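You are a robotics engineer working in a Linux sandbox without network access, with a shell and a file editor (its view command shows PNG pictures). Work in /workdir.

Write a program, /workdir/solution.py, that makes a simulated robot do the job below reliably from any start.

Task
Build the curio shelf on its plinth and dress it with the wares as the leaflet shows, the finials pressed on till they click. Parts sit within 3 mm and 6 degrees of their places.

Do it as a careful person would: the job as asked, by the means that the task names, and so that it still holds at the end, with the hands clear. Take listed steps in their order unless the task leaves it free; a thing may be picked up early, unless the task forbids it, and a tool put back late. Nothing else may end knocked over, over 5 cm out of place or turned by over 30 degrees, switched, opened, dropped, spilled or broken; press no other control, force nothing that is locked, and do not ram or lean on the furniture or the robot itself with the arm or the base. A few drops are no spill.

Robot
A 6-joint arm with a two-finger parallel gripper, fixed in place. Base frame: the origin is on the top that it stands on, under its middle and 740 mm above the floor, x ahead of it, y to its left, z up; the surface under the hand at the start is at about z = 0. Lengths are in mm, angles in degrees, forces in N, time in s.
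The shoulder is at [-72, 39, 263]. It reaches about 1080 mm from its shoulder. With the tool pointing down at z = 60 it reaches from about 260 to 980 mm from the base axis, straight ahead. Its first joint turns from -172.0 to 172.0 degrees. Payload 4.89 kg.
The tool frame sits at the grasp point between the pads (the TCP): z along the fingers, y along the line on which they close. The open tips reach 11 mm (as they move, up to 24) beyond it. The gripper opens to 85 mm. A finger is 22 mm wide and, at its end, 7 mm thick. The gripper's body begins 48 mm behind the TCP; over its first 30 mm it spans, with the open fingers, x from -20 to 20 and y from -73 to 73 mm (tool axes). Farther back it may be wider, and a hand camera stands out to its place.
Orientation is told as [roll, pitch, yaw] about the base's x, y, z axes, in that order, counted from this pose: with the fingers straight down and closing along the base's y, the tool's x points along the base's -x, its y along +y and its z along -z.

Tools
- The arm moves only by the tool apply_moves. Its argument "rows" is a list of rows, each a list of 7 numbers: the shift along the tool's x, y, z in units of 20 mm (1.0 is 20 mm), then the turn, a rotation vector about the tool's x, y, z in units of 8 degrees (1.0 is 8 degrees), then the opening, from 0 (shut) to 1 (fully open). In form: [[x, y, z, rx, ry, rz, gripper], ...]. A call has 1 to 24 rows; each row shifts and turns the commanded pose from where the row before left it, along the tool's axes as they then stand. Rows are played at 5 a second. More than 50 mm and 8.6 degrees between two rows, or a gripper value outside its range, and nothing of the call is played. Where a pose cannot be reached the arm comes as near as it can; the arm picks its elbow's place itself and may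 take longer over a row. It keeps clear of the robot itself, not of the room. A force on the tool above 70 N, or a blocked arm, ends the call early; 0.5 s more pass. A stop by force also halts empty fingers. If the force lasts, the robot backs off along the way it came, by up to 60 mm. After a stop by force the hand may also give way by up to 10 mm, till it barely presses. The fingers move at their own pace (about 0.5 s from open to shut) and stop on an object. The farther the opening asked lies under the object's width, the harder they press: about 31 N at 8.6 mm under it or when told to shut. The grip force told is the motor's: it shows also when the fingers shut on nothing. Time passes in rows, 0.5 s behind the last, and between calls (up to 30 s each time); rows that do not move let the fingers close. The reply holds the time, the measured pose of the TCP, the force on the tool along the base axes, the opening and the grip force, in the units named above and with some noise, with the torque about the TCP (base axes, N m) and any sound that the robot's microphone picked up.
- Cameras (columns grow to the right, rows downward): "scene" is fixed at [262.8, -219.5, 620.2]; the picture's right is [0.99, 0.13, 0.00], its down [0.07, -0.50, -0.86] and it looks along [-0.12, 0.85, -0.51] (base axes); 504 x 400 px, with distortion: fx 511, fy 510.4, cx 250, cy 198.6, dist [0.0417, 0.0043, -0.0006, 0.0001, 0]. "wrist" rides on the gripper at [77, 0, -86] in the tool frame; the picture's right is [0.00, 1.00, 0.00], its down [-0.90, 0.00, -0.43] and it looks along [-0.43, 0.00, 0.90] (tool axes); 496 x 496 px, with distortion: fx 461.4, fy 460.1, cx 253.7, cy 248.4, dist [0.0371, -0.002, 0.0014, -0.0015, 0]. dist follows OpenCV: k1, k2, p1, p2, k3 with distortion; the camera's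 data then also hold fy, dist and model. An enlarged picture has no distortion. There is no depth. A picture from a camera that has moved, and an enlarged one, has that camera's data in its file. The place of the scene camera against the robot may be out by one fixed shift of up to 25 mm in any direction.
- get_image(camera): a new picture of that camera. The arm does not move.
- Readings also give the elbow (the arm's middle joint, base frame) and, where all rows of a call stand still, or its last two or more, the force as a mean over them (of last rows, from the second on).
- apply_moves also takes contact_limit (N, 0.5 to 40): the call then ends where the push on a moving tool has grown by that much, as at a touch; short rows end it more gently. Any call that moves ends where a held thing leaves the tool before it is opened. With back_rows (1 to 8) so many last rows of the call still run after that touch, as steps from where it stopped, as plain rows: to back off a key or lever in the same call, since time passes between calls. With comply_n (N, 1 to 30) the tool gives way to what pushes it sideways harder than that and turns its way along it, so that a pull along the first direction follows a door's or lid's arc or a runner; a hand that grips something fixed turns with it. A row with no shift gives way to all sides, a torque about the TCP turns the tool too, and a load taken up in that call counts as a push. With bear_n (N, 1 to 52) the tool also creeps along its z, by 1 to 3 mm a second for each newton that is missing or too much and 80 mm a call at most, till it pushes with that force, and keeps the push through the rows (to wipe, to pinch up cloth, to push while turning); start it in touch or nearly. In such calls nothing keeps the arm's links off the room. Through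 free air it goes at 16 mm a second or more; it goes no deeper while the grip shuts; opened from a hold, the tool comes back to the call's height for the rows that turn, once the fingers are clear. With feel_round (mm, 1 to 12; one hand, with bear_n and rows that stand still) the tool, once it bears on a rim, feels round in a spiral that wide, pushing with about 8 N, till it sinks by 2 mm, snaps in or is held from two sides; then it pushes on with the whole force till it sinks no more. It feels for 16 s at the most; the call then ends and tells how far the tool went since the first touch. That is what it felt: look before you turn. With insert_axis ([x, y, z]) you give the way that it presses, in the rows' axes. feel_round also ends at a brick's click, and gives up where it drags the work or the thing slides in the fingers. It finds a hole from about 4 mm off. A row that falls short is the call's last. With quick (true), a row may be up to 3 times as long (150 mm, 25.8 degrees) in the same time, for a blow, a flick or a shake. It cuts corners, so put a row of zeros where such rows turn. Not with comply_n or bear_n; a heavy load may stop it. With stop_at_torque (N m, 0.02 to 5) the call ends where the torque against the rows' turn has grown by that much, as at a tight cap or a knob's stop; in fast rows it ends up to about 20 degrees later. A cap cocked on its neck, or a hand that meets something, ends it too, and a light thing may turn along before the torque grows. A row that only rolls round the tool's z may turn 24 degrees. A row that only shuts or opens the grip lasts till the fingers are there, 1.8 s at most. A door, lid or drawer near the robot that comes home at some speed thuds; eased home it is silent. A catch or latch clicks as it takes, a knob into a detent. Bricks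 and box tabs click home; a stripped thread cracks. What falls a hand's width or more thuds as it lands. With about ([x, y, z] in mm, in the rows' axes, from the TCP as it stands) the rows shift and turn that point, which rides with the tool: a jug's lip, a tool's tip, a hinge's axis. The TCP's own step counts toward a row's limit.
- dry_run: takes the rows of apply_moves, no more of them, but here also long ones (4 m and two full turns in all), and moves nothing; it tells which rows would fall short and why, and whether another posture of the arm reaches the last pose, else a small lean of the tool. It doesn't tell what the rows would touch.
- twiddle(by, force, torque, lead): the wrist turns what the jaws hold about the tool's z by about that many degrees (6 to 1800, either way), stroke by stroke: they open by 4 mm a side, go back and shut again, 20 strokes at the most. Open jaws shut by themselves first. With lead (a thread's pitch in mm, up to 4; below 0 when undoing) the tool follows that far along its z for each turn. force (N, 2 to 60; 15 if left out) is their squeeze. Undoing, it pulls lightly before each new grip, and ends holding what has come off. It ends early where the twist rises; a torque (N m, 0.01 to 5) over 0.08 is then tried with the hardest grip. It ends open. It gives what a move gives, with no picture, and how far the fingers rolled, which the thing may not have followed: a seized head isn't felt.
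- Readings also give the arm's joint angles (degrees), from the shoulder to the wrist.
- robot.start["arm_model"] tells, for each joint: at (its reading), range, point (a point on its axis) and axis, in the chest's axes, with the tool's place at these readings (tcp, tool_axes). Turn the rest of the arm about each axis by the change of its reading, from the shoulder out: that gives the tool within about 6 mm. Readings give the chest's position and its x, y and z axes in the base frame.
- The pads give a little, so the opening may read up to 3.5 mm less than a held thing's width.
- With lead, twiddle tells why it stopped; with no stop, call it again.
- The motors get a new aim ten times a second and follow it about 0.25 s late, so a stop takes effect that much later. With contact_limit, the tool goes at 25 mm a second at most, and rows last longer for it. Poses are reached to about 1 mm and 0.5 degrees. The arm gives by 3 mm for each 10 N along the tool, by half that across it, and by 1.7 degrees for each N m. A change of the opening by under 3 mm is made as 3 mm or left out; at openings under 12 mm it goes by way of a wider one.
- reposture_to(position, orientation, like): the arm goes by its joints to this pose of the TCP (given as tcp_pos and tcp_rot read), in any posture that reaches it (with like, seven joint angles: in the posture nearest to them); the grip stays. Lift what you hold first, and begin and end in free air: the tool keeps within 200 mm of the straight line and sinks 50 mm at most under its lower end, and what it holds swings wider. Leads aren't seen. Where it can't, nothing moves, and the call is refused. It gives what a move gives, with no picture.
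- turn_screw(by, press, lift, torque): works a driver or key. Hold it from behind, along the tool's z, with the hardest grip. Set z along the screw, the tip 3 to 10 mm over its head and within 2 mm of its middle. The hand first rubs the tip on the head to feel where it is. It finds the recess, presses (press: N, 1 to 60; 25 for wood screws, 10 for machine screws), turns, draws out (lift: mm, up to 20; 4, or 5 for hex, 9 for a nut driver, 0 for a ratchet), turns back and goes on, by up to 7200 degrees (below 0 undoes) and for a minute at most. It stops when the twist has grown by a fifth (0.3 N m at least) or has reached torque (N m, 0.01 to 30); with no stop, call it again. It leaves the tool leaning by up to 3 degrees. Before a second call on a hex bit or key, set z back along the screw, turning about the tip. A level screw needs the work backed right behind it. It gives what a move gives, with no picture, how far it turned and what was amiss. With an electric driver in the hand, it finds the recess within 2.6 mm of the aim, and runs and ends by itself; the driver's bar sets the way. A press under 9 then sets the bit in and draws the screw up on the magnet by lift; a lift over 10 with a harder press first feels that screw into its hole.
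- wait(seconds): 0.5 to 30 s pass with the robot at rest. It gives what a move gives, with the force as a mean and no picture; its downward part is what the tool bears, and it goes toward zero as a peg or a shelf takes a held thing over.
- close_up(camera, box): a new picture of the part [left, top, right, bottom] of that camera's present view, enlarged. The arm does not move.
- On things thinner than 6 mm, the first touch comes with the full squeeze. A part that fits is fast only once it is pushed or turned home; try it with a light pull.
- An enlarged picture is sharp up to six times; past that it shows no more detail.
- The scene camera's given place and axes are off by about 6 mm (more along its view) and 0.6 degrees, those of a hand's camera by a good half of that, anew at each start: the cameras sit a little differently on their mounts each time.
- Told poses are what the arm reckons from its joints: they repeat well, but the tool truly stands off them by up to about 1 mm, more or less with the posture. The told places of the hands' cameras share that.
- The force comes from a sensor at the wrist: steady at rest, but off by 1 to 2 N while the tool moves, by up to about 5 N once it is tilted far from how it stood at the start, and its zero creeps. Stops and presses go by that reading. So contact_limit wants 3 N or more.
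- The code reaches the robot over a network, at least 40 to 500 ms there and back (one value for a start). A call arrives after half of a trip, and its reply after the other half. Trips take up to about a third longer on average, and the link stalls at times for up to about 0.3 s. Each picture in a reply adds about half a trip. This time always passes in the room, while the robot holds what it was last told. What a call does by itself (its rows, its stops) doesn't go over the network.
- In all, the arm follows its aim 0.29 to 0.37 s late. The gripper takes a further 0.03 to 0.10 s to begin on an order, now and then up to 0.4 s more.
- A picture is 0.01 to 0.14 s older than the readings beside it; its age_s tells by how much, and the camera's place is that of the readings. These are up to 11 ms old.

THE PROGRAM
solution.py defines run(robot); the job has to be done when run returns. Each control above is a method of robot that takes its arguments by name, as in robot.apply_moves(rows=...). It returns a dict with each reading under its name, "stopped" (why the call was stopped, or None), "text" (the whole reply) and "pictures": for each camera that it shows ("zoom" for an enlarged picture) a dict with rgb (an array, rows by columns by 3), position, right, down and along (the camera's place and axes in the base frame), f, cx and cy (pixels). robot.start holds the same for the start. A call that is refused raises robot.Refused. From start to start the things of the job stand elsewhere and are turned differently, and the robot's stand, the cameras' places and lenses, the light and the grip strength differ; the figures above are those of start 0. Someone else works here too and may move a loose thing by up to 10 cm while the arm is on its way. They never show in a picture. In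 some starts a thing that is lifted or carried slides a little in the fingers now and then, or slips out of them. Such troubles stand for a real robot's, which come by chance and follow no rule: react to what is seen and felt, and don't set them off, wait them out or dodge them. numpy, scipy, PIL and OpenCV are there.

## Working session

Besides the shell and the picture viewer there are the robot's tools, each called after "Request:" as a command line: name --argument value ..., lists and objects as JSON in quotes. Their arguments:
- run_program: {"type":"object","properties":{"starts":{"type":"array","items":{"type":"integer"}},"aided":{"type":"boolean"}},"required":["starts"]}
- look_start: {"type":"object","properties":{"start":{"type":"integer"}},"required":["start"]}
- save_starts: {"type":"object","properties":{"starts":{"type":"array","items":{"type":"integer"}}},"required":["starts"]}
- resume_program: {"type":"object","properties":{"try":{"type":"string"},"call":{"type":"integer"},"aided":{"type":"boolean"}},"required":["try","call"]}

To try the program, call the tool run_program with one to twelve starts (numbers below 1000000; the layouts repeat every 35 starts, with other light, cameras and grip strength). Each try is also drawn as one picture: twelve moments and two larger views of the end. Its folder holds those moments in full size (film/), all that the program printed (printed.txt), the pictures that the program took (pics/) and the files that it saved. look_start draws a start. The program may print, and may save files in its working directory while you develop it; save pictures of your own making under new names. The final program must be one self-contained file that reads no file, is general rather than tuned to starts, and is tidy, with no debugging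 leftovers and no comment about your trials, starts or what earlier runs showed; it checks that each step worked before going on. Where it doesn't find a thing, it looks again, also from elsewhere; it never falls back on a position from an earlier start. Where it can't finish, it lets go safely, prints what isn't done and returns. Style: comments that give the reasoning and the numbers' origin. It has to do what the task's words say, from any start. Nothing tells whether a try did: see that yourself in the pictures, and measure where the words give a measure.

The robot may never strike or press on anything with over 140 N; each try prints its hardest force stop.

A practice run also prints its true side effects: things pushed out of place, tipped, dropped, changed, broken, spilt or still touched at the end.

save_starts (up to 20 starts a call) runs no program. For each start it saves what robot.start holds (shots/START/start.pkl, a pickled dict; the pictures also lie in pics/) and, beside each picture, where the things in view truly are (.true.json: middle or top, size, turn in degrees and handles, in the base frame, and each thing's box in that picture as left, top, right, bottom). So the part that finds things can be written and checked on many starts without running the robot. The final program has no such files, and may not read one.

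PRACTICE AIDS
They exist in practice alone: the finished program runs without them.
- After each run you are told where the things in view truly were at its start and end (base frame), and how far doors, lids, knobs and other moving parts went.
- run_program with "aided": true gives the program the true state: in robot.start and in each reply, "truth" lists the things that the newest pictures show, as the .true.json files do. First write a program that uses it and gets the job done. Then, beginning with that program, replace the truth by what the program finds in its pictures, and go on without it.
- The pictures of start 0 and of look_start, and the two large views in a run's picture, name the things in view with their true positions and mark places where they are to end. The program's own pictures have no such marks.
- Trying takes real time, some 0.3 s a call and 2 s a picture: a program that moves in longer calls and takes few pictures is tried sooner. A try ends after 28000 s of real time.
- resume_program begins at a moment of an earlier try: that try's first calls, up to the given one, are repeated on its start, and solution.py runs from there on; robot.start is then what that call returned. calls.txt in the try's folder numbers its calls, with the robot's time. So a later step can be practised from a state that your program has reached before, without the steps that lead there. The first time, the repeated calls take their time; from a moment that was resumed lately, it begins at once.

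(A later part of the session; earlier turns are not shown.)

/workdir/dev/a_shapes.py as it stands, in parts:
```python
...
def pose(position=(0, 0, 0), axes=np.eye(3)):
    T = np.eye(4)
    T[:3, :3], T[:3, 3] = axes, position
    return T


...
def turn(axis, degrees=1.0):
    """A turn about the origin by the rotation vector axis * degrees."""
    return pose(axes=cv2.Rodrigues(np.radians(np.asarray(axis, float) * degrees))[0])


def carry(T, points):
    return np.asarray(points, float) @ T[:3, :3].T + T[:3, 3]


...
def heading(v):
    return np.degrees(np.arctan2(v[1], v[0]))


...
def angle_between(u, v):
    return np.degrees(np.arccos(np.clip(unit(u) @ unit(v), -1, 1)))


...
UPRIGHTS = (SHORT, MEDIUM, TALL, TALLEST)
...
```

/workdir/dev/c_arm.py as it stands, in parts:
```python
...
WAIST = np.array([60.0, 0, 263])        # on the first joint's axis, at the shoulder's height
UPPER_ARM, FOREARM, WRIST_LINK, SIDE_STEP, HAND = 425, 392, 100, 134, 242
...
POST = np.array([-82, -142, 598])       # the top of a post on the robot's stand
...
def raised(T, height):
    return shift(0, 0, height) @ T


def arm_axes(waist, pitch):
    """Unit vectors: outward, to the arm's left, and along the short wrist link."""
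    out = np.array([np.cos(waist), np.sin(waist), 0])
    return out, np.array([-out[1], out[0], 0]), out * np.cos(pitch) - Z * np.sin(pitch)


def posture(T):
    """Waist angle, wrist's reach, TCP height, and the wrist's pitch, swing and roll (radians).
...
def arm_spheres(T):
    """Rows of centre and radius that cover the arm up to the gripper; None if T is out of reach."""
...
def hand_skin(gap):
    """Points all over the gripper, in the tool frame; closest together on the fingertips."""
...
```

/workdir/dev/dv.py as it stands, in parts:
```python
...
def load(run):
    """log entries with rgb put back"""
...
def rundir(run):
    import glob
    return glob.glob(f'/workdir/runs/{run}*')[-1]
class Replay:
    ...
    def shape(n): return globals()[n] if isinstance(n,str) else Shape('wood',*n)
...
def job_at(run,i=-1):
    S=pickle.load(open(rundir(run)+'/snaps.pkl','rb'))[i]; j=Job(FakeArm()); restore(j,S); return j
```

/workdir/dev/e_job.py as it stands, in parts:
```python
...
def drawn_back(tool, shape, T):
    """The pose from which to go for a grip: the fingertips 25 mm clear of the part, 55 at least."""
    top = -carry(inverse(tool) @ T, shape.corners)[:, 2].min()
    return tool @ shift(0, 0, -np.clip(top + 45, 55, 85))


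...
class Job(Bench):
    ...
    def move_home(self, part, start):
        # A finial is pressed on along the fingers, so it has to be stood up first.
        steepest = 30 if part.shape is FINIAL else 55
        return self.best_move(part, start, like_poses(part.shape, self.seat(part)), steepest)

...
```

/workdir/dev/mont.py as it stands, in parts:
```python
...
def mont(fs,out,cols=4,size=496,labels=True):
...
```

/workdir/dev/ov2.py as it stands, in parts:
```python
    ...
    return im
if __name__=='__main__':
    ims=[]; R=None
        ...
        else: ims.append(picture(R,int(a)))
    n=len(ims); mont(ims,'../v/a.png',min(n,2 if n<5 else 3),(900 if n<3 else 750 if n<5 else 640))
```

```bash
cd /workdir/dev; cat > top.py <<'E'
"""top.py run idx : plan view of a snapshot"""
from dv import *
def plan(j,S=0.8,extra=()):
    im=np.full((900,900,3),255,np.uint8); c=carry(pose(WAIST)@turn(Z,j.bearing),480*X)[:2]
    def px(p): p=np.asarray(p); return np.c_[450+(p[:,0]-c[0])*S*.8,450-(p[:,1]-c[1])*S*.8].round().astype(np.int32)
    for k,(cl,T) in enumerate(j.clutter):
        r,cc=np.nonzero(cl.away==0)
        for q in px(np.c_[cc,r]*5-1300): cv2.circle(im,tuple(map(int,q)),2,(200-60*k,)*3,-1)
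    cv2.polylines(im,[px(j.outline)],True,(0,0,0),1)
    for p in [j.plinth,j.rack,j.leaflet]+j.parts:
        if p.pose is None: continue
        for s in p.shape.solids: cv2.polylines(im,[cv2.convexHull(px(carry(p.pose,s)))],True,(0,0,200) if not p.done else (0,150,0),1)
        if not p.done and p.shape not in UPRIGHTS: cv2.putText(im,p.name,tuple(map(int,px(p.pose[None,:3,3])[0])),0,.4,(200,0,0),1)
    cv2.circle(im,tuple(map(int,px(WAIST[None])[0])),int(926*S*.8),(0,200,200),1); cv2.circle(im,tuple(map(int,px(WAIST[None])[0])),5,(0,0,0),-1)
    for T in extra:
        for q in px(carry(T,hand_skin(74))): im[np.clip(q[1],0,899),np.clip(q[0],0,899)]=(255,0,255)
        sp=arm_spheres(T)
        if sp is not None:
            for q,r in zip(px(sp),sp[:,3]): cv2.circle(im,tuple(map(int,q)),int(r*S*.8),(255,150,255),1)
    return im
if __name__=='__main__':
    ims=[plan(job_at(r,int(sys.argv[1]))) for r in sys.argv[2:]]
    mont(ims,'../v/a.png',min(len(ims),2 if len(ims)<5 else 3),900 if len(ims)<3 else 640)
E
python3 top.py -1 031_start7 031_start1
```

```text
(no output)
```

View /workdir/v/a.png

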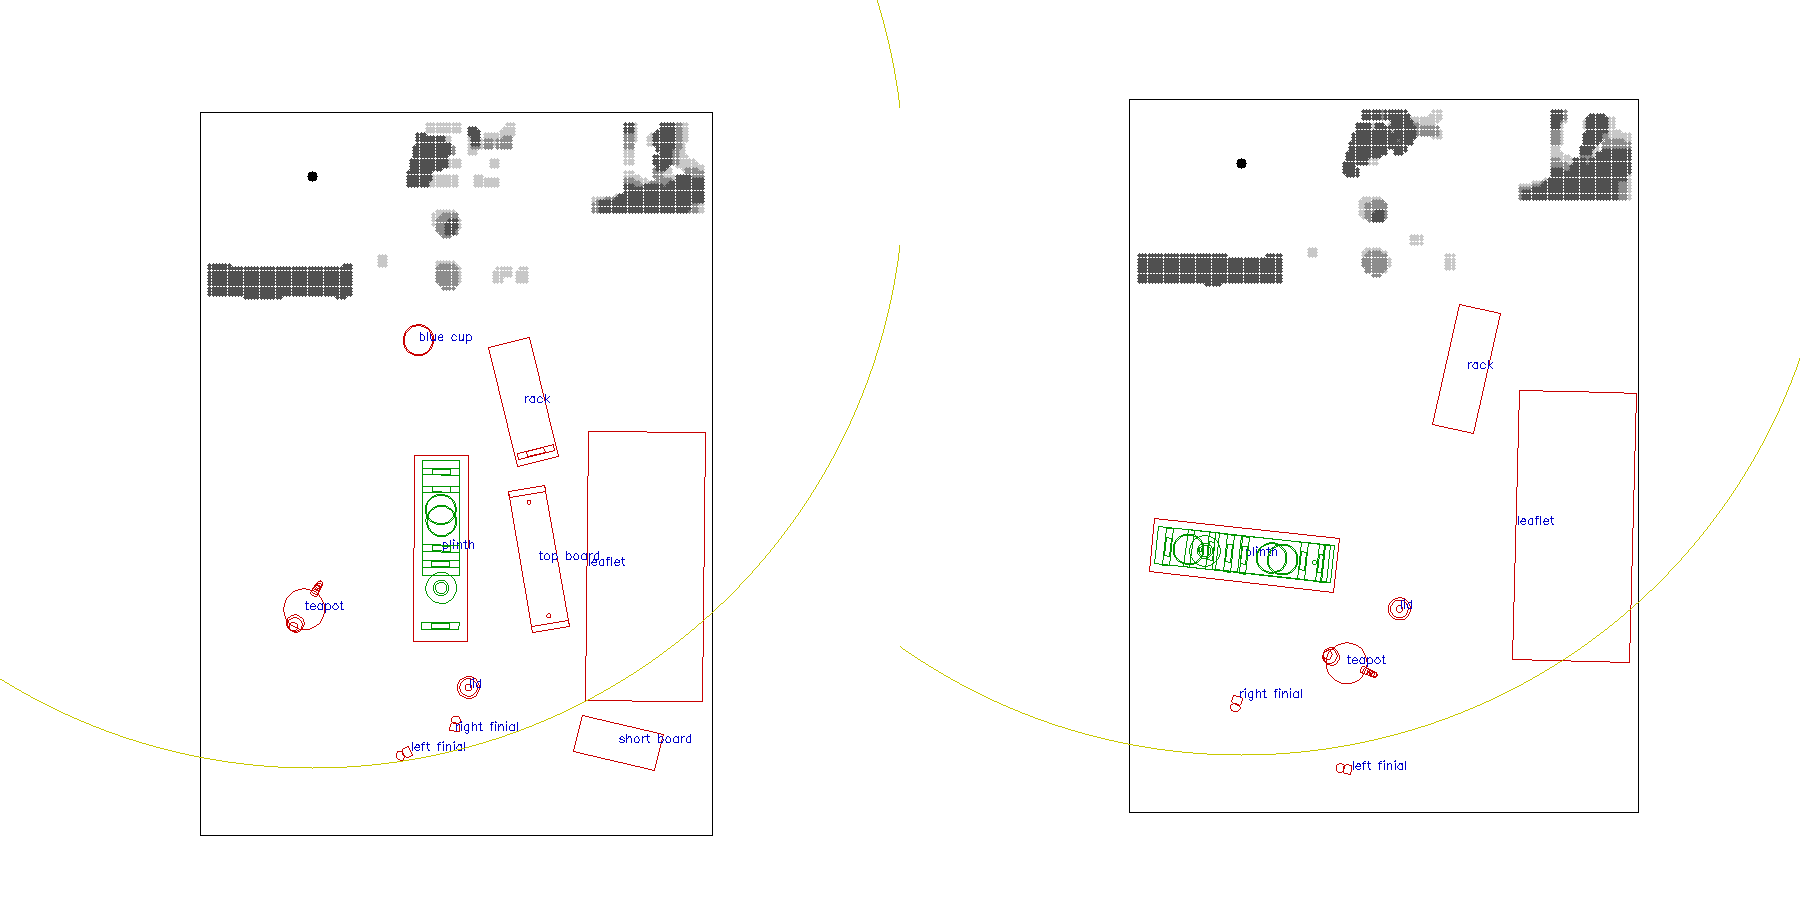

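```bash
cd /workdir/dev; sed -n '246,270p' ../runs/031_start1/trace.txt | cut -c1-190; echo; sed -n '304,385p' ../runs/031_start4/trace.txt | cut -c1-190 | grep -v "refit"; echo; grep -n -A32 "== teapot" ../runs/031_start4/trace.txt | cut -c1-190| head -40; grep -A26 "== teapot" ../runs/031_start0/trace.txt | cut -c1-190| head -60
```

```text
[416]  bearer [-0.04 -0.05  0.19 -0.   -0.03 -0.04] 0.98 1.0 406.40
[416]  miss [ 0.56 -0.4  -1.52 -0.15 -0.08 -0.33]
[428]   feel 0.47 [-0.48 -0.61 -0.47] [-0.1  -0.28 -1.66]
[429]   feel 0.37 [-0.57 -0.5  -0.37] [-0.12 -0.87 -5.01]
[429]  down 0.37 [-0.57 -0.5  -0.37  0.18 -0.12 -0.14] [0.   0.9  5.01] 12
[432]  shelf [ 0.24 -0.07  0.13  0.01  0.   -0.02] 0.96 1.0 883.48
[432]  bearer [-0.04 -0.05  0.03  0.   -0.01 -0.03] 0.99 1.0 581.02
[432]  placed [ 0.66 -0.23 -0.24 -0.06 -0.22  0.25] 0.90 1.0 309.23
[435]  refit blue cup [ 0.07  0.28 -0.07 -0.02 -0.    0.02] 0.88 0.9870325 318.52
[435] == blue cup home [  33.09 -463.69    0.  ] [ -24.02 -602.34  139.31] [ 12.  93. -16.] [  -2.  102. -100.]
[435] TROUBLE there is no clear way for the arm
[439]  refit blue cup [ 0.23  0.29 -0.07 -0.01  0.   -0.02] 0.89 0.9858082 318.53
[439] == blue cup home [  33.28 -463.37   -0.06] [ -24.02 -602.34  139.31] [  7. 100. -52.] [  -2.  102. -100.]
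[442]  refit blue cup [-0.14 -1.17  0.31 -0.   -0.02  0.03] 0.99 0.94959605 275.79
[445]  refit blue cup [-0.14  0.32 -0.01 -0.03  0.02  0.17] 0.95 0.90934867 304.03
[445]  at grip [ 0.1  -0.27 -0.59  0.11  0.02 -0.13]
[446]  gap 47.20 48 [ 0.36 -0.14  1.62]
[448]  held [ 0.16  0.09  0.17  0.07 -0.15  0.01] 0.91 0.9136063 223.08
[451]  held [ 0.05  0.39  0.47  0.15  0.03 -0.02] 0.92 0.9129255 226.96
[451]  shelf [ 0.41 -0.35 -0.26  0.01  0.02  0.18] 0.94 0.9976196 499.62
[451]  bearer [-0.15  0.05 -0.08  0.    0.01 -0.09] 0.93 1.0 293.59
[451]  miss [-0.99 -0.79 16.96  0.15  0.1  -0.  ]
[453]  held [-0.29  0.36  0.37  0.47  0.19 -0.01] 0.87 0.91473854 224.84
[453]  shelf [ 0.34 -0.05 -0.19  0.    0.02  0.03] 0.98 0.9885204 351.51
[453]  bearer [-0.02 -0.01  0.05  0.   -0.   -0.03] 0.99 1.0 208.79

[483] == left finial aside [ 208.71 -738.66    7.32] [ 210.67 -693.83    7.32] [  -0.   90. -130.] [ 0. 90. 18.]
[489]  at grip [-0.34 -0.24  0.52  0.1   0.2  -0.21]
[490]  gap 14.80 15 [0.19 0.02 0.58]
[492]  held [ 0.02 -0.19 -0.47 -0.02  0.24 -0.05] 0.90 0.8662157 61.54
[496]  held [-0.07 -0.01 -0.06  0.01  0.08 -0.  ] 0.90 0.9008478 61.56
[497] stop stopped in row 12: the force on the tool changed by as much as was asked; the commanded po [ 204.5  -710.68   25.3 ] [-0.3 -0.2  0. ] 14.80
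[497]  aside [-0.22 -0.66 -0.27 -0.02  0.22  0.26] [-0.3 -0.2  0. ]
[503] == left finial aside [ 208.02 -692.47    7.29] [ 210.67 -693.83    0.  ] [  35.   81. -167.] [21. 39. 63.]
[510]  at grip [-0.63  0.19  0.75  0.17  0.04  0.51]
[511]  gap 14.80 15 [-0.23  1.06  1.63]
[513]  held [ 0.18 -0.23  0.15 -0.03 -0.12 -0.07] 0.70 0.9574424 34.68
[517]  held [-0.07  0.03  0.06  0.04  0.19  0.01] 1.00 0.89052385 34.68
[518] stop stopped in row 13: the force on the tool changed by as much as was asked; the commanded po [ 191.1  -693.88   23.  ] [-0.4  1.3  1.2] 14.80
[518]  aside [ 0.16  0.01  0.14  0.26 -0.02 -0.01] [-0.4  1.3  1.2]
[524] == left finial home [ 211.09 -692.22    0.03] [  54.68 -482.15  191.96] [ 0. 90. 31.] [  0.  90. -96.]
[530]  at grip [ 0.21  0.03  0.98 -0.12 -0.23  0.14]
[531]  gap 14.80 15 [-0.03  0.32 -0.41]
[533]  held [ 0.08 -0.12  0.01 -0.06 -0.01  0.  ] 1.00 0.9369496 28.74
[533] TROUBLE there is no clear way for the arm
[537]  held [ 0.01  0.    0.02  0.03 -0.01 -0.  ] 0.96 0.9423535 30.08
[538] stop stopped in row 13: the force on the tool changed by as much as was asked; the commanded po [ 210.8  -693.98   27.3 ] [0.1 0.2 0.3] 14.80
[538]  aside [-0.36  0.09 -0.32 -0.21  0.29 -0.07] [0.1 0.2 0.3]
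[544] == left finial home [ 210.73 -693.32    0.04] [  54.68 -482.15  191.96] [-0. 90.  1.] [-0. 90. 84.]
[550]  at grip [-0.21  0.08 -0.63  0.17  0.17 -0.16]
[551]  gap 14.80 15 [-0.32  0.15  0.2 ]
[553]  held [ 0.19 -0.01 -0.2  -0.07 -0.05 -0.  ] 0.96 0.9447722 29.54
[556]  held [-0.03 -0.   -0.06 -0.04  0.04  0.  ] 1.00 0.94630617 28.21
[556]  shelf [ 0.63 -0.33 -0.17  0.    0.   -0.05] 0.97 1.0 337.13
[556]  bearer [-0.7   0.63  0.06  0.   -0.    0.  ] 0.97 0.9718564 337.18
[556]  miss [-0.13  0.4  16.92 -0.15 -0.12  0.  ]
[556] TROUBLE the left finial has slid too far in the fingers
[561]  held [ 0.04 -0.05 -0.04 -0.06  0.03 -0.  ] 1.00 0.9756605 28.22
[562] stop stopped in row 12: the force on the tool changed by as much as was asked; the commanded po [ 210.9  -693.88   29.8 ] [-0.3  0.   0.3] 14.80
[562]  aside [ 0.18  0.28 -0.78 -0.12 -0.12 -0.12] [-0.3  0.   0.3]
[568] == left finial home [ 211.13 -692.6    -0.01] [  54.68 -481.75  191.86] [ 8. 81. 47.] [  0. 102. -90.]
[574]  at grip [-0.16  0.67  1.    0.08  0.03  0.03]
[575]  gap 14.80 15 [-0.25  0.83  0.29]
[577]  held [-0.16 -0.1   0.03 -0.05  0.09 -0.01] 0.92 0.9365908 34.52
[581]  held [-0.25 -0.34  0.06 -0.1   0.09 -0.02] 1.00 0.9704756 31.69
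[581]  shelf [-0.53  0.01  0.09  0.01  0.01 -0.01] 0.73 1.0 702.86
[581]  bearer [ 0.62 -0.06 -0.06  0.    0.    0.02] 0.85 0.96542895 192.34
[581]  miss [-0.6  -1.93 15.69 -0.04  0.11  0.  ]
[583]  held [-0.02 -0.12  0.02 -0.03 -0.01 -0.01] 1.00 0.9657386 34.49
[583]  shelf [ 0.02 -0.   -0.01  0.01 -0.    0.02] 0.71 1.0 697.45
[583]  bearer [ 0.26 -0.01 -0.06  0.   -0.    0.01] 0.83 1.0 184.08
[583]  miss [ 0.01 -1.61 -0.41 -0.08  0.1   0.  ]
[585]  held [-0.02 -0.08 -0.01  0.    0.04 -0.  ] 1.00 0.97340304 33.10
[585]  shelf [ 0.13  0.1  -0.01  0.    0.01 -0.06] 0.72 0.99388206 701.66

448:[680] == teapot home [  62.46 -761.42   -0.84] [ 142.76 -498.49  189.17] [ 0. 90. 21.] [-0. 90. 95.]
449-[683]  refit teapot [-0.26 -0.27 -0.01 -0.    0.01 -0.29] 0.92 0.97217256 440.46
450-[686]  refit teapot [-0.46  0.06  0.39 -0.   -0.17 -0.05] 0.83 0.9836397 301.18
451-[686]  at grip [ 0.5  -0.31  0.24 -0.1  -0.26  0.04]
452-[687]  gap 62.40 63 [-0.58  0.49  0.82]
453-[689]  held [-0.2   0.04  0.07 -0.16  0.21  0.21] 0.91 0.9941612 234.36
454-[692]  held [ 1.84  0.15 -0.97  0.02 -3.59 -0.03] 0.79 0.941006 242.83
455-[692]  shelf [-0.07 -0.19  0.23  0.   -0.   -0.08] 1.00 1.0 286.45
456-[692]  bearer [-0.07  0.02  0.1  -0.   -0.01 -0.04] 1.00 1.0 286.45
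457-[692]  miss [ 1.4   0.38 16.37  0.17 -3.36  0.2 ]
458-[694]  held [ 0.1   0.04 -0.1   0.07 -0.2  -0.03] 0.79 0.9627753 242.47
459-[694]  shelf [-0.06 -0.1  -0.04  0.   -0.   -0.01] 1.00 1.0 215.11
460-[694]  bearer [-0.02 -0.02 -0.04  0.   -0.01  0.02] 1.00 1.0 217.53
461-[694]  miss [ 0.2   0.68 -0.21  0.15 -0.08  0.13]
462-[702]   feel -1.18 [-0.68  0.64  1.24] [-0.14 -0.07 -2.3 ]
463-[702]  down -1.18 [-0.68  0.64  1.24  0.07  0.22 -0.14] [0.04 0.07 2.3 ] 7
464-[705]  shelf [ 0.06  0.18 -0.11 -0.   -0.01 -0.01] 0.99 1.0 444.94
465-[705]  bearer [ 0.    0.01 -0.03 -0.   -0.03  0.01] 0.99 0.9968787 444.84
466-[705]  placed [-0.03 -0.17  0.61  0.1  -0.03 -1.32] 0.77 0.9987907 439.00
467-[708]  refit lid [-0.26 -0.49  0.06 -0.    0.   -0.  ] 0.74 1.0 133.43
468-[708] == lid home [ 239.07 -872.83   -0.18] [ 142.45 -498.74  230.38] [-0. 90. -7.] [-0. 90. -4.]
469-[711]  refit lid [ 0.19 -0.68  0.23 -0.02 -0.   -0.05] 0.93 0.9982752 133.79
470-[714]  refit lid [-0.05 -0.01  0.1  -0.03 -0.01 -0.01] 1.00 0.9996673 98.80
471-[714]  at grip [-0.12 -0.42 -0.15 -0.19 -0.05 -0.11]
472-[715]  gap 12.90 10 [-0.19  0.46 -0.48]
473-[717]  held [-0.23 -0.21  0.01 -0.1   0.03  0.  ] 0.94 0.9960418 71.86
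474-[721]  held [-0.17  0.13 -0.03  0.1   0.05  0.  ] 0.90 0.9908036 71.15
475-[721]  shelf [-0.5   0.37  0.06  0.01 -0.03  0.32] 0.80 0.9993062 2240.14
476-[721]  bearer [ 0.36 -0.11 -0.    0.    0.   -0.1 ] 0.72 0.9745551 355.34
477-[721]  miss [ 1.4   1.2  16.88  0.09  0.14 -0.  ]
478-[723]  held [-0.04  0.1   0.01  0.1   0.01 -0.  ] 0.90 0.98776776 71.15
479-[723]  shelf [ 0.18  0.14  0.13  0.02 -0.02  0.05] 0.78 1.0 2147.34
480-[723]  bearer [ 0.06 -0.06  0.02 -0.    0.   -0.09] 0.76 0.98808193 313.16
[667] == teapot home [519.8  720.51  -0.25] [225.62 580.61 189.44] [ -0.  90. 155.] [ 0. 90. 14.]
[671]  refit teapot [ 0.44 -0.24  0.39  0.03  0.08 -0.05] 0.88 0.9928799 450.22
[674]  refit teapot [-0.4  -0.29  0.48  0.01 -0.02  0.  ] 0.95 0.9760734 294.98
[674]  at grip [-0.21 -0.21  0.09 -0.15  0.05  0.13]
[675]  gap 62.50 63 [-0.39 -0.68  1.3 ]
[677]  held [ 0.02 -0.27 -0.06  0.18  0.33 -0.12] 0.91 0.97943026 228.61
[681]  held [ 0.77 -0.08 -0.56 -0.02 -2.15 -0.02] 0.75 0.98536015 237.29
[681]  shelf [ 0.21 -0.34  0.13  0.    0.01  0.17] 0.96 1.0 285.49
[681]  bearer [-0.09  0.   -0.21  0.   -0.01  0.02] 0.96 1.0 282.55
[681]  miss [ 0.8  -1.05 18.34  0.2  -2.15 -0.27]
[683]  held [-0.06 -0.01  0.01 -0.01  0.08  0.01] 0.74 0.9725863 236.61
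[683]  shelf [-0.21  0.02  0.07 -0.    0.    0.02] 1.00 1.0 227.65
[683]  bearer [-0.   -0.01 -0.13 -0.   -0.   -0.  ] 1.00 1.0 227.48
[683]  miss [ 0.07 -0.99  0.79  0.07 -0.03  0.12]
[691]   feel -0.01 [ 0.53 -0.2   0.02] [-0.05  0.32 -2.31]
[691]  down -0.01 [ 0.53 -0.2   0.02 -0.02  0.07 -0.18] [-0.15  0.3   2.31] 7
[694]  shelf [ 0.09  0.16 -0.01 -0.    0.01  0.02] 1.00 1.0 482.49
[694]  bearer [ 0.03  0.    0.12 -0.    0.   -0.01] 0.97 1.0 481.89
[694]  placed [-0.96 -0.25  0.83  0.05  0.12  8.57] 0.84 0.9615029 463.54
[694] TROUBLE the teapot doesn't sit well
[695] == teapot home [225.39 579.62 190.24] [225.86 580.51 189.41] [ 0. 90.  5.] [-0. 90. 14.]
[698]  refit teapot [-0.03 -0.06  0.03  0.   -0.03  0.09] 0.88 0.9714723 456.35
[701]  refit teapot [-0.13 -0.14  0.02  0.02  0.02  0.03] 0.85 0.9899814 301.51
[701]  at grip [-0.84  0.31 -0.53 -0.08  0.11  0.21]
[702]  gap 62.50 63 [-0.05 -0.5   1.04]
[704]  held [-0.04 -0.16 -0.12 -0.27  0.18 -0.02] 0.87 0.9897515 242.21
[707]  held [ 0.1  -0.03 -0.19 -0.08  0.   -0.  ] 0.86 0.988467 243.20
[707]  shelf [-0.  -0.1  0.1  0.   0.   0. ] 0.98 1.0 279.18
[707]  bearer [-0.03 -0.01 -0.08 -0.   -0.   -0.01] 0.98 1.0 278.91
[707]  miss [ 0.04  0.   17.48 -0.14 -0.39  0.3 ]
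[709]  held [ 0.21  0.11 -0.27  0.05 -0.14  0.1 ] 0.84 0.988173 243.12
[709]  shelf [-0.22 -0.08  0.07  0.    0.    0.  ] 1.00 1.0 229.75
[709]  bearer [-0.   -0.   -0.08  0.    0.    0.  ] 1.00 0.9934194 229.57
[709]  miss [ 0.48  0.19 -0.28 -0.1  -0.45 -0.12]
[717]   feel 0.19 [ 0.21 -0.34 -0.19] [-0.01 -0.13 -3.45]
[717]  down 0.19 [ 0.21 -0.34 -0.19 -0.09  0.04  0.03] [ 0.11 -0.09  3.45] 7
[720]  shelf [ 0.11 -0.08  0.02  0.    0.    0.01] 0.93 1.0 474.54
[720]  bearer [-0.    0.01  0.01 -0.    0.01  0.01] 0.95 1.0 473.94
[720]  placed [-0.19 -0.18  0.26  0.24  0.18  0.87] 0.86 0.9737602 455.49
[723]  refit lid [-0.1  -0.38 -0.04 -0.    0.    0.  ] 0.74 1.0 132.81
[723] == lid home [479.01 805.23   0.16] [226.2  579.95 230.21] [ 0. 90.  1.] [-0. 90. -7.]
[726]  refit lid [-0.26 -0.34  0.08  0.02 -0.01  0.  ] 0.85 1.0 133.80
[729]  refit lid [-0.06 -0.28  0.04  0.02 -0.01 -0.01] 1.00 0.9987984 98.48
[729]  at grip [-0.72  0.78 -0.15 -0.2  -0.16 -0.16]
[730]  gap 12.90 10 [-0.1  -0.73  0.53]
[732]  held [-0.75 -0.25 -0.25 -0.11  0.31 -0.01] 0.89 0.99616337 76.26
[735]  held [-0.37 -0.15 -0.18 -0.08  0.15 -0.  ] 0.88 0.99438024 75.40
```

```bash
cd /workdir/dev; cat > t31.py <<'E'
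from dv import *
def why(T):
    waist, reach, _, pitch, swing, roll = posture(T)
    out, left, link = arm_axes(waist, pitch)
    wrist = T[:3, 3] - HAND * T[:3, 2]
    end = wrist - WRIST_LINK * link - SIDE_STEP * left
    stretch = np.linalg.norm(end - WAIST)
    lift = np.arctan2(end[2] - WAIST[2], (end - WAIST) @ out) + np.arccos(min(1,(stretch ** 2 + UPPER_ARM ** 2 - FOREARM ** 2) / (2 * stretch * UPPER_ARM)))
    elbow = WAIST + UPPER_ARM * (out * np.cos(lift) + Z * np.sin(lift))
    upper_arm = np.linspace(WAIST, elbow, 8) + 138 * left
    forearm = np.linspace(elbow, end, 12) + 7 * left
    post = np.linspace(POST * (1, 1, 0), POST, 16)
    hand = carry(T, [(0, 0, 0), (0, 0, -HAND), (0, 0, -120), (80, 0, -100)])
    return 'waist %.0f stretch %.0f roll %.0f fp %.0f hp %.0f hu %.0f hf %.0f'%(np.degrees(waist),stretch,np.degrees(roll),cdist(forearm, post).min()-102,cdist(hand, post).min()-105,cdist(hand, upper_arm).min()-150,cdist(hand, forearm).min()-85)
if __name__=='__main__':
  for run,call,name in (('031_start1',432,'blue cup'),('031_start4',521,'left finial'),('031_start4',533,'left finial')):
    S=pickle.load(open(rundir(run)+'/snaps.pkl','rb')); i=min(range(len(S)),key=lambda i:abs(S[i]['call']-call)); j=job_at(run,i)
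    if j.held: j=job_at(run,i-1); j.failed=[]
    p=[p for p in j.parts if p.name==name][0]; g,goal=j.move_home(p,p.pose)
    print(run,S[i]['call'],np.degrees(posture(p.pose@g.hold)[3:]).round(),np.degrees(posture(goal@g.hold)[3:]).round())
    for T in (p.pose@g.hold,drawn_back(p.pose@g.hold,p.shape,p.pose),goal@g.hold,raised(goal@g.hold,11),raised(goal@g.hold,28),raised(goal@g.hold,60)): print('  ',T[:3,3],why(T))
E
python3 t31.py
```

```text
031_start1 432 [ 12.  93. -16.] [  -2.  102. -100.]
   [  33.05 -464.4    27.92] waist -108 stretch 400 roll -16 fp 6 hp 185 hu 254 hf 77
   [  32.69 -475.83   81.72] waist -108 stretch 418 roll -16 fp 1 hp 195 hu 249 hf 77
   [ -23.58 -602.39  167.15] waist -106 stretch 513 roll -100 fp 13 hp 349 hu 322 hf 77
   [ -23.58 -602.39  178.15] waist -106 stretch 516 roll -100 fp 12 hp 349 hu 323 hf 77
   [ -23.58 -602.39  195.15] waist -106 stretch 521 roll -100 fp 11 hp 349 hu 326 hf 77
   [ -23.58 -602.39  227.15] waist -106 stretch 532 roll -100 fp 12 hp 350 hu 329 hf 77
031_start4 521 [ 0. 90. 51.] [  0.  90. -96.]
   [ 210.85 -692.96   28.09] waist -89 stretch 596 roll 51 fp 133 hp 507 hu 318 hf 77
   [ 210.85 -692.96   83.09] waist -89 stretch 600 roll 51 fp 115 hp 507 hu 324 hf 77
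   [  54.68 -482.15  219.94] waist -107 stretch 414 roll -96 fp 2 hp 226 hu 292 hf 77
   [  54.68 -482.15  230.94] waist -107 stretch 420 roll -96 fp 1 hp 226 hu 295 hf 77
   [  54.68 -482.15  247.94] waist -107 stretch 428 roll -96 fp 0 hp 226 hu 299 hf 77
   [  54.68 -482.15  279.94] waist -107 stretch 446 roll -96 fp 1 hp 226 hu 309 hf 77
031_start4 534 [ 0. 90. 51.] [  0.  90. -96.]
   [ 210.85 -692.96   28.09] waist -89 stretch 596 roll 51 fp 133 hp 507 hu 318 hf 77
   [ 210.85 -692.96   83.09] waist -89 stretch 600 roll 51 fp 115 hp 507 hu 324 hf 77
   [  54.68 -482.15  219.94] waist -107 stretch 414 roll -96 fp 2 hp 226 hu 292 hf 77
   [  54.68 -482.15  230.94] waist -107 stretch 420 roll -96 fp 1 hp 226 hu 295 hf 77
   [  54.68 -482.15  247.94] waist -107 stretch 428 roll -96 fp 0 hp 226 hu 299 hf 77
   [  54.68 -482.15  279.94] waist -107 stretch 446 roll -96 fp 1 hp 226 hu 309 hf 77
```

```bash
cd /workdir/dev; cat > t32.py <<'E'
from dv import *
for run in sys.argv[1:]:
    R=Replay(run); print(run)
    for f in R.F:
        if f['shape']=='TEAPOT' and f['call']>300:
            th=[t for t in R.L[f['call']][2].get('truth',[]) if t['name']=='show teapot']
            T=f['T']; 
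            if th: print(f['call'],T[:3,3],'yaw %.1f tilt %.1f'%(heading(T[:3,0]),angle_between(T[:3,2],Z)),'| true',th[0]['centre'],th[0]['yaw'],th[0]['tilt'],th[0]['size'])
E
python3 t32.py 031_start0 031_start4 031_start5 | awk '{k=$1} k!=p{if(l)print l} {p=k;l=$0} END{print l}' | tail -48
```

```text
671 [519.44 720.22   0.11] yaw -106.8 tilt 0.1 | true [522.0, 726.0, 25.0] -107.0 0 [91.0, 63.0, 50.0]
674 [519.28 720.62   0.62] yaw -106.8 tilt 0.0 | true [522.0, 726.0, 25.0] -107.0 0 [91.0, 63.0, 50.0]
677 [518.92 720.44  30.33] yaw -107.0 tilt 0.4 | true [522.0, 726.0, 55.0] -107.0 0 [91.0, 63.0, 50.0]
681 [227.8  580.77 200.15] yaw 47.3 tilt 8.5 | true [223.0, 574.0, 238.0] 53.0 2 [91.0, 63.0, 50.0]
683 [226.85 579.61 182.53] yaw 47.7 tilt 10.7 | true [224.0, 575.0, 220.0] 53.0 0 [91.0, 63.0, 50.0]
694 [225.39 579.62 190.24] yaw 56.2 tilt 0.1 | true [223.0, 574.0, 214.0] 57.0 0 [91.0, 63.0, 50.0]
698 [225.43 579.57 190.27] yaw 56.3 tilt 0.1 | true [223.0, 574.0, 214.0] 57.0 0 [91.0, 63.0, 50.0]
701 [225.45 579.37 190.34] yaw 57.2 tilt 0.1 | true [223.0, 574.0, 214.0] 57.0 0 [91.0, 63.0, 50.0]
704 [225.13 579.45 219.6 ] yaw 56.2 tilt 0.4 | true [222.0, 574.0, 243.0] 57.0 0 [91.0, 63.0, 50.0]
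707 [226.17 581.01 211.83] yaw 48.0 tilt 0.8 | true [222.0, 576.0, 236.0] 49.0 1 [91.0, 63.0, 50.0]
709 [226.17 580.93 194.35] yaw 47.5 tilt 0.7 | true [222.0, 576.0, 219.0] 48.0 0 [91.0, 63.0, 50.0]
720 [225.85 579.93 189.93] yaw 48.6 tilt 0.4 | true [222.0, 575.0, 214.0] 48.0 0 [91.0, 63.0, 50.0]
735 [225.87 579.92 189.97] yaw 48.5 tilt 0.3 | true [222.0, 575.0, 214.0] 48.0 0 [91.0, 63.0, 50.0]
737 [225.9  580.05 190.14] yaw 48.5 tilt 0.3 | true [222.0, 575.0, 214.0] 48.0 0 [91.0, 63.0, 50.0]
753 [225.9  579.72 190.26] yaw 48.3 tilt 0.3 | true [222.0, 575.0, 214.0] 48.0 0 [91.0, 63.0, 50.0]
031_start4
419 [  62.93 -761.87   -0.06] yaw 59.8 tilt 0.1 | true [59.0, -768.0, 25.0] 59.0 0 [91.0, 63.0, 50.0]
483 [  62.28 -761.45   -0.23] yaw 58.9 tilt 0.1 | true [59.0, -768.0, 25.0] 59.0 0 [91.0, 63.0, 50.0]
503 [  62.31 -761.89   -0.36] yaw 58.5 tilt 0.1 | true [59.0, -768.0, 25.0] 59.0 0 [91.0, 63.0, 50.0]
524 [  62.51 -761.37   -0.47] yaw 58.3 tilt 0.1 | true [59.0, -768.0, 25.0] 59.0 0 [91.0, 63.0, 50.0]
544 [  62.28 -762.22   -0.67] yaw 58.3 tilt 0.1 | true [59.0, -768.0, 25.0] 59.0 0 [91.0, 63.0, 50.0]
568 [  62.56 -761.64   -0.75] yaw 58.3 tilt 0.2 | true [59.0, -768.0, 25.0] 59.0 0 [91.0, 63.0, 50.0]
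635 [  61.07 -761.77   -0.81] yaw 56.3 tilt 0.2 | true [59.0, -768.0, 25.0] 59.0 0 [91.0, 63.0, 50.0]
680 [  62.54 -761.31   -0.82] yaw 59.1 tilt 0.2 | true [59.0, -768.0, 25.0] 59.0 0 [91.0, 63.0, 50.0]
683 [  62.56 -761.78   -0.85] yaw 58.8 tilt 0.2 | true [59.0, -768.0, 25.0] 59.0 0 [91.0, 63.0, 50.0]
686 [  62.25 -762.16   -0.48] yaw 58.7 tilt 0.3 | true [59.0, -768.0, 25.0] 59.0 0 [91.0, 63.0, 50.0]
689 [  62.33 -761.62   29.73] yaw 58.9 tilt 0.2 | true [59.0, -768.0, 55.0] 59.0 0 [91.0, 63.0, 50.0]
692 [ 145.3  -498.77  205.46] yaw -10.5 tilt 11.8 | true [137.0, -498.0, 237.0] -15.0 3 [91.0, 63.0, 50.0]
694 [ 143.6  -498.25  194.66] yaw -10.7 tilt 1.9 | true [137.0, -498.0, 221.0] -15.0 1 [91.0, 63.0, 50.0]
705 [ 142.76 -498.79  190.22] yaw -14.2 tilt 0.1 | true [136.0, -498.0, 214.0] -15.0 0 [91.0, 63.0, 50.0]
721 [ 142.28 -498.53  189.93] yaw -11.8 tilt 0.1 | true [136.0, -498.0, 214.0] -15.0 0 [91.0, 63.0, 50.0]
723 [ 142.45 -498.56  190.07] yaw -11.9 tilt 0.1 | true [136.0, -498.0, 214.0] -15.0 0 [91.0, 63.0, 50.0]
725 [ 142.45 -498.53  190.09] yaw -12.0 tilt 0.2 | true [136.0, -498.0, 214.0] -15.0 0 [91.0, 63.0, 50.0]
727 [ 142.53 -498.36  190.15] yaw -12.0 tilt 0.2 | true [136.0, -498.0, 214.0] -15.0 0 [91.0, 63.0, 50.0]
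743 [ 142.42 -498.28  189.77] yaw -12.2 tilt 0.2 | true [136.0, -498.0, 214.0] -15.0 0 [91.0, 63.0, 50.0]
031_start5
489 [ 645.67 -441.18   -0.06] yaw 10.2 tilt 0.1 | true [640.0, -441.0, 25.0] 10.0 0 [91.0, 63.0, 50.0]
740 [ 649.16 -442.4    -0.  ] yaw 11.3 tilt 0.1 | true [640.0, -441.0, 25.0] 10.0 0 [91.0, 63.0, 50.0]
785 [ 645.97 -441.25   -0.12] yaw 10.2 tilt 0.1 | true [640.0, -441.0, 25.0] 10.0 0 [91.0, 63.0, 50.0]
788 [ 645.98 -440.77    0.05] yaw 10.3 tilt 0.1 | true [640.0, -441.0, 25.0] 10.0 0 [91.0, 63.0, 50.0]
791 [ 645.37 -440.69    0.4 ] yaw 10.4 tilt 0.0 | true [640.0, -441.0, 25.0] 10.0 0 [91.0, 63.0, 50.0]
795 [ 645.23 -439.94   30.82] yaw 10.4 tilt 0.2 | true [640.0, -440.0, 55.0] 10.0 0 [91.0, 63.0, 50.0]
798 [ 577.94 -211.44  211.6 ] yaw -43.6 tilt 0.2 | true [574.0, -207.0, 236.0] -44.0 0 [91.0, 63.0, 50.0]
800 [ 577.13 -210.31  195.62] yaw -44.0 tilt 0.4 | true [573.0, -206.0, 220.0] -44.0 0 [91.0, 63.0, 50.0]
811 [ 578.01 -210.41  189.8 ] yaw -44.0 tilt 0.1 | true [574.0, -206.0, 214.0] -44.0 0 [91.0, 63.0, 50.0]
827 [ 578.04 -210.69  189.16] yaw -44.0 tilt 0.2 | true [574.0, -206.0, 214.0] -44.0 0 [91.0, 63.0, 50.0]
829 [ 577.89 -210.7   189.06] yaw -43.9 tilt 0.2 | true [574.0, -206.0, 214.0] -44.0 0 [91.0, 63.0, 50.0]
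845 [ 578.29 -210.84  188.87] yaw -43.8 tilt 0.2 | true [574.0, -206.0, 214.0] -44.0 0 [91.0, 63.0, 50.0]
```

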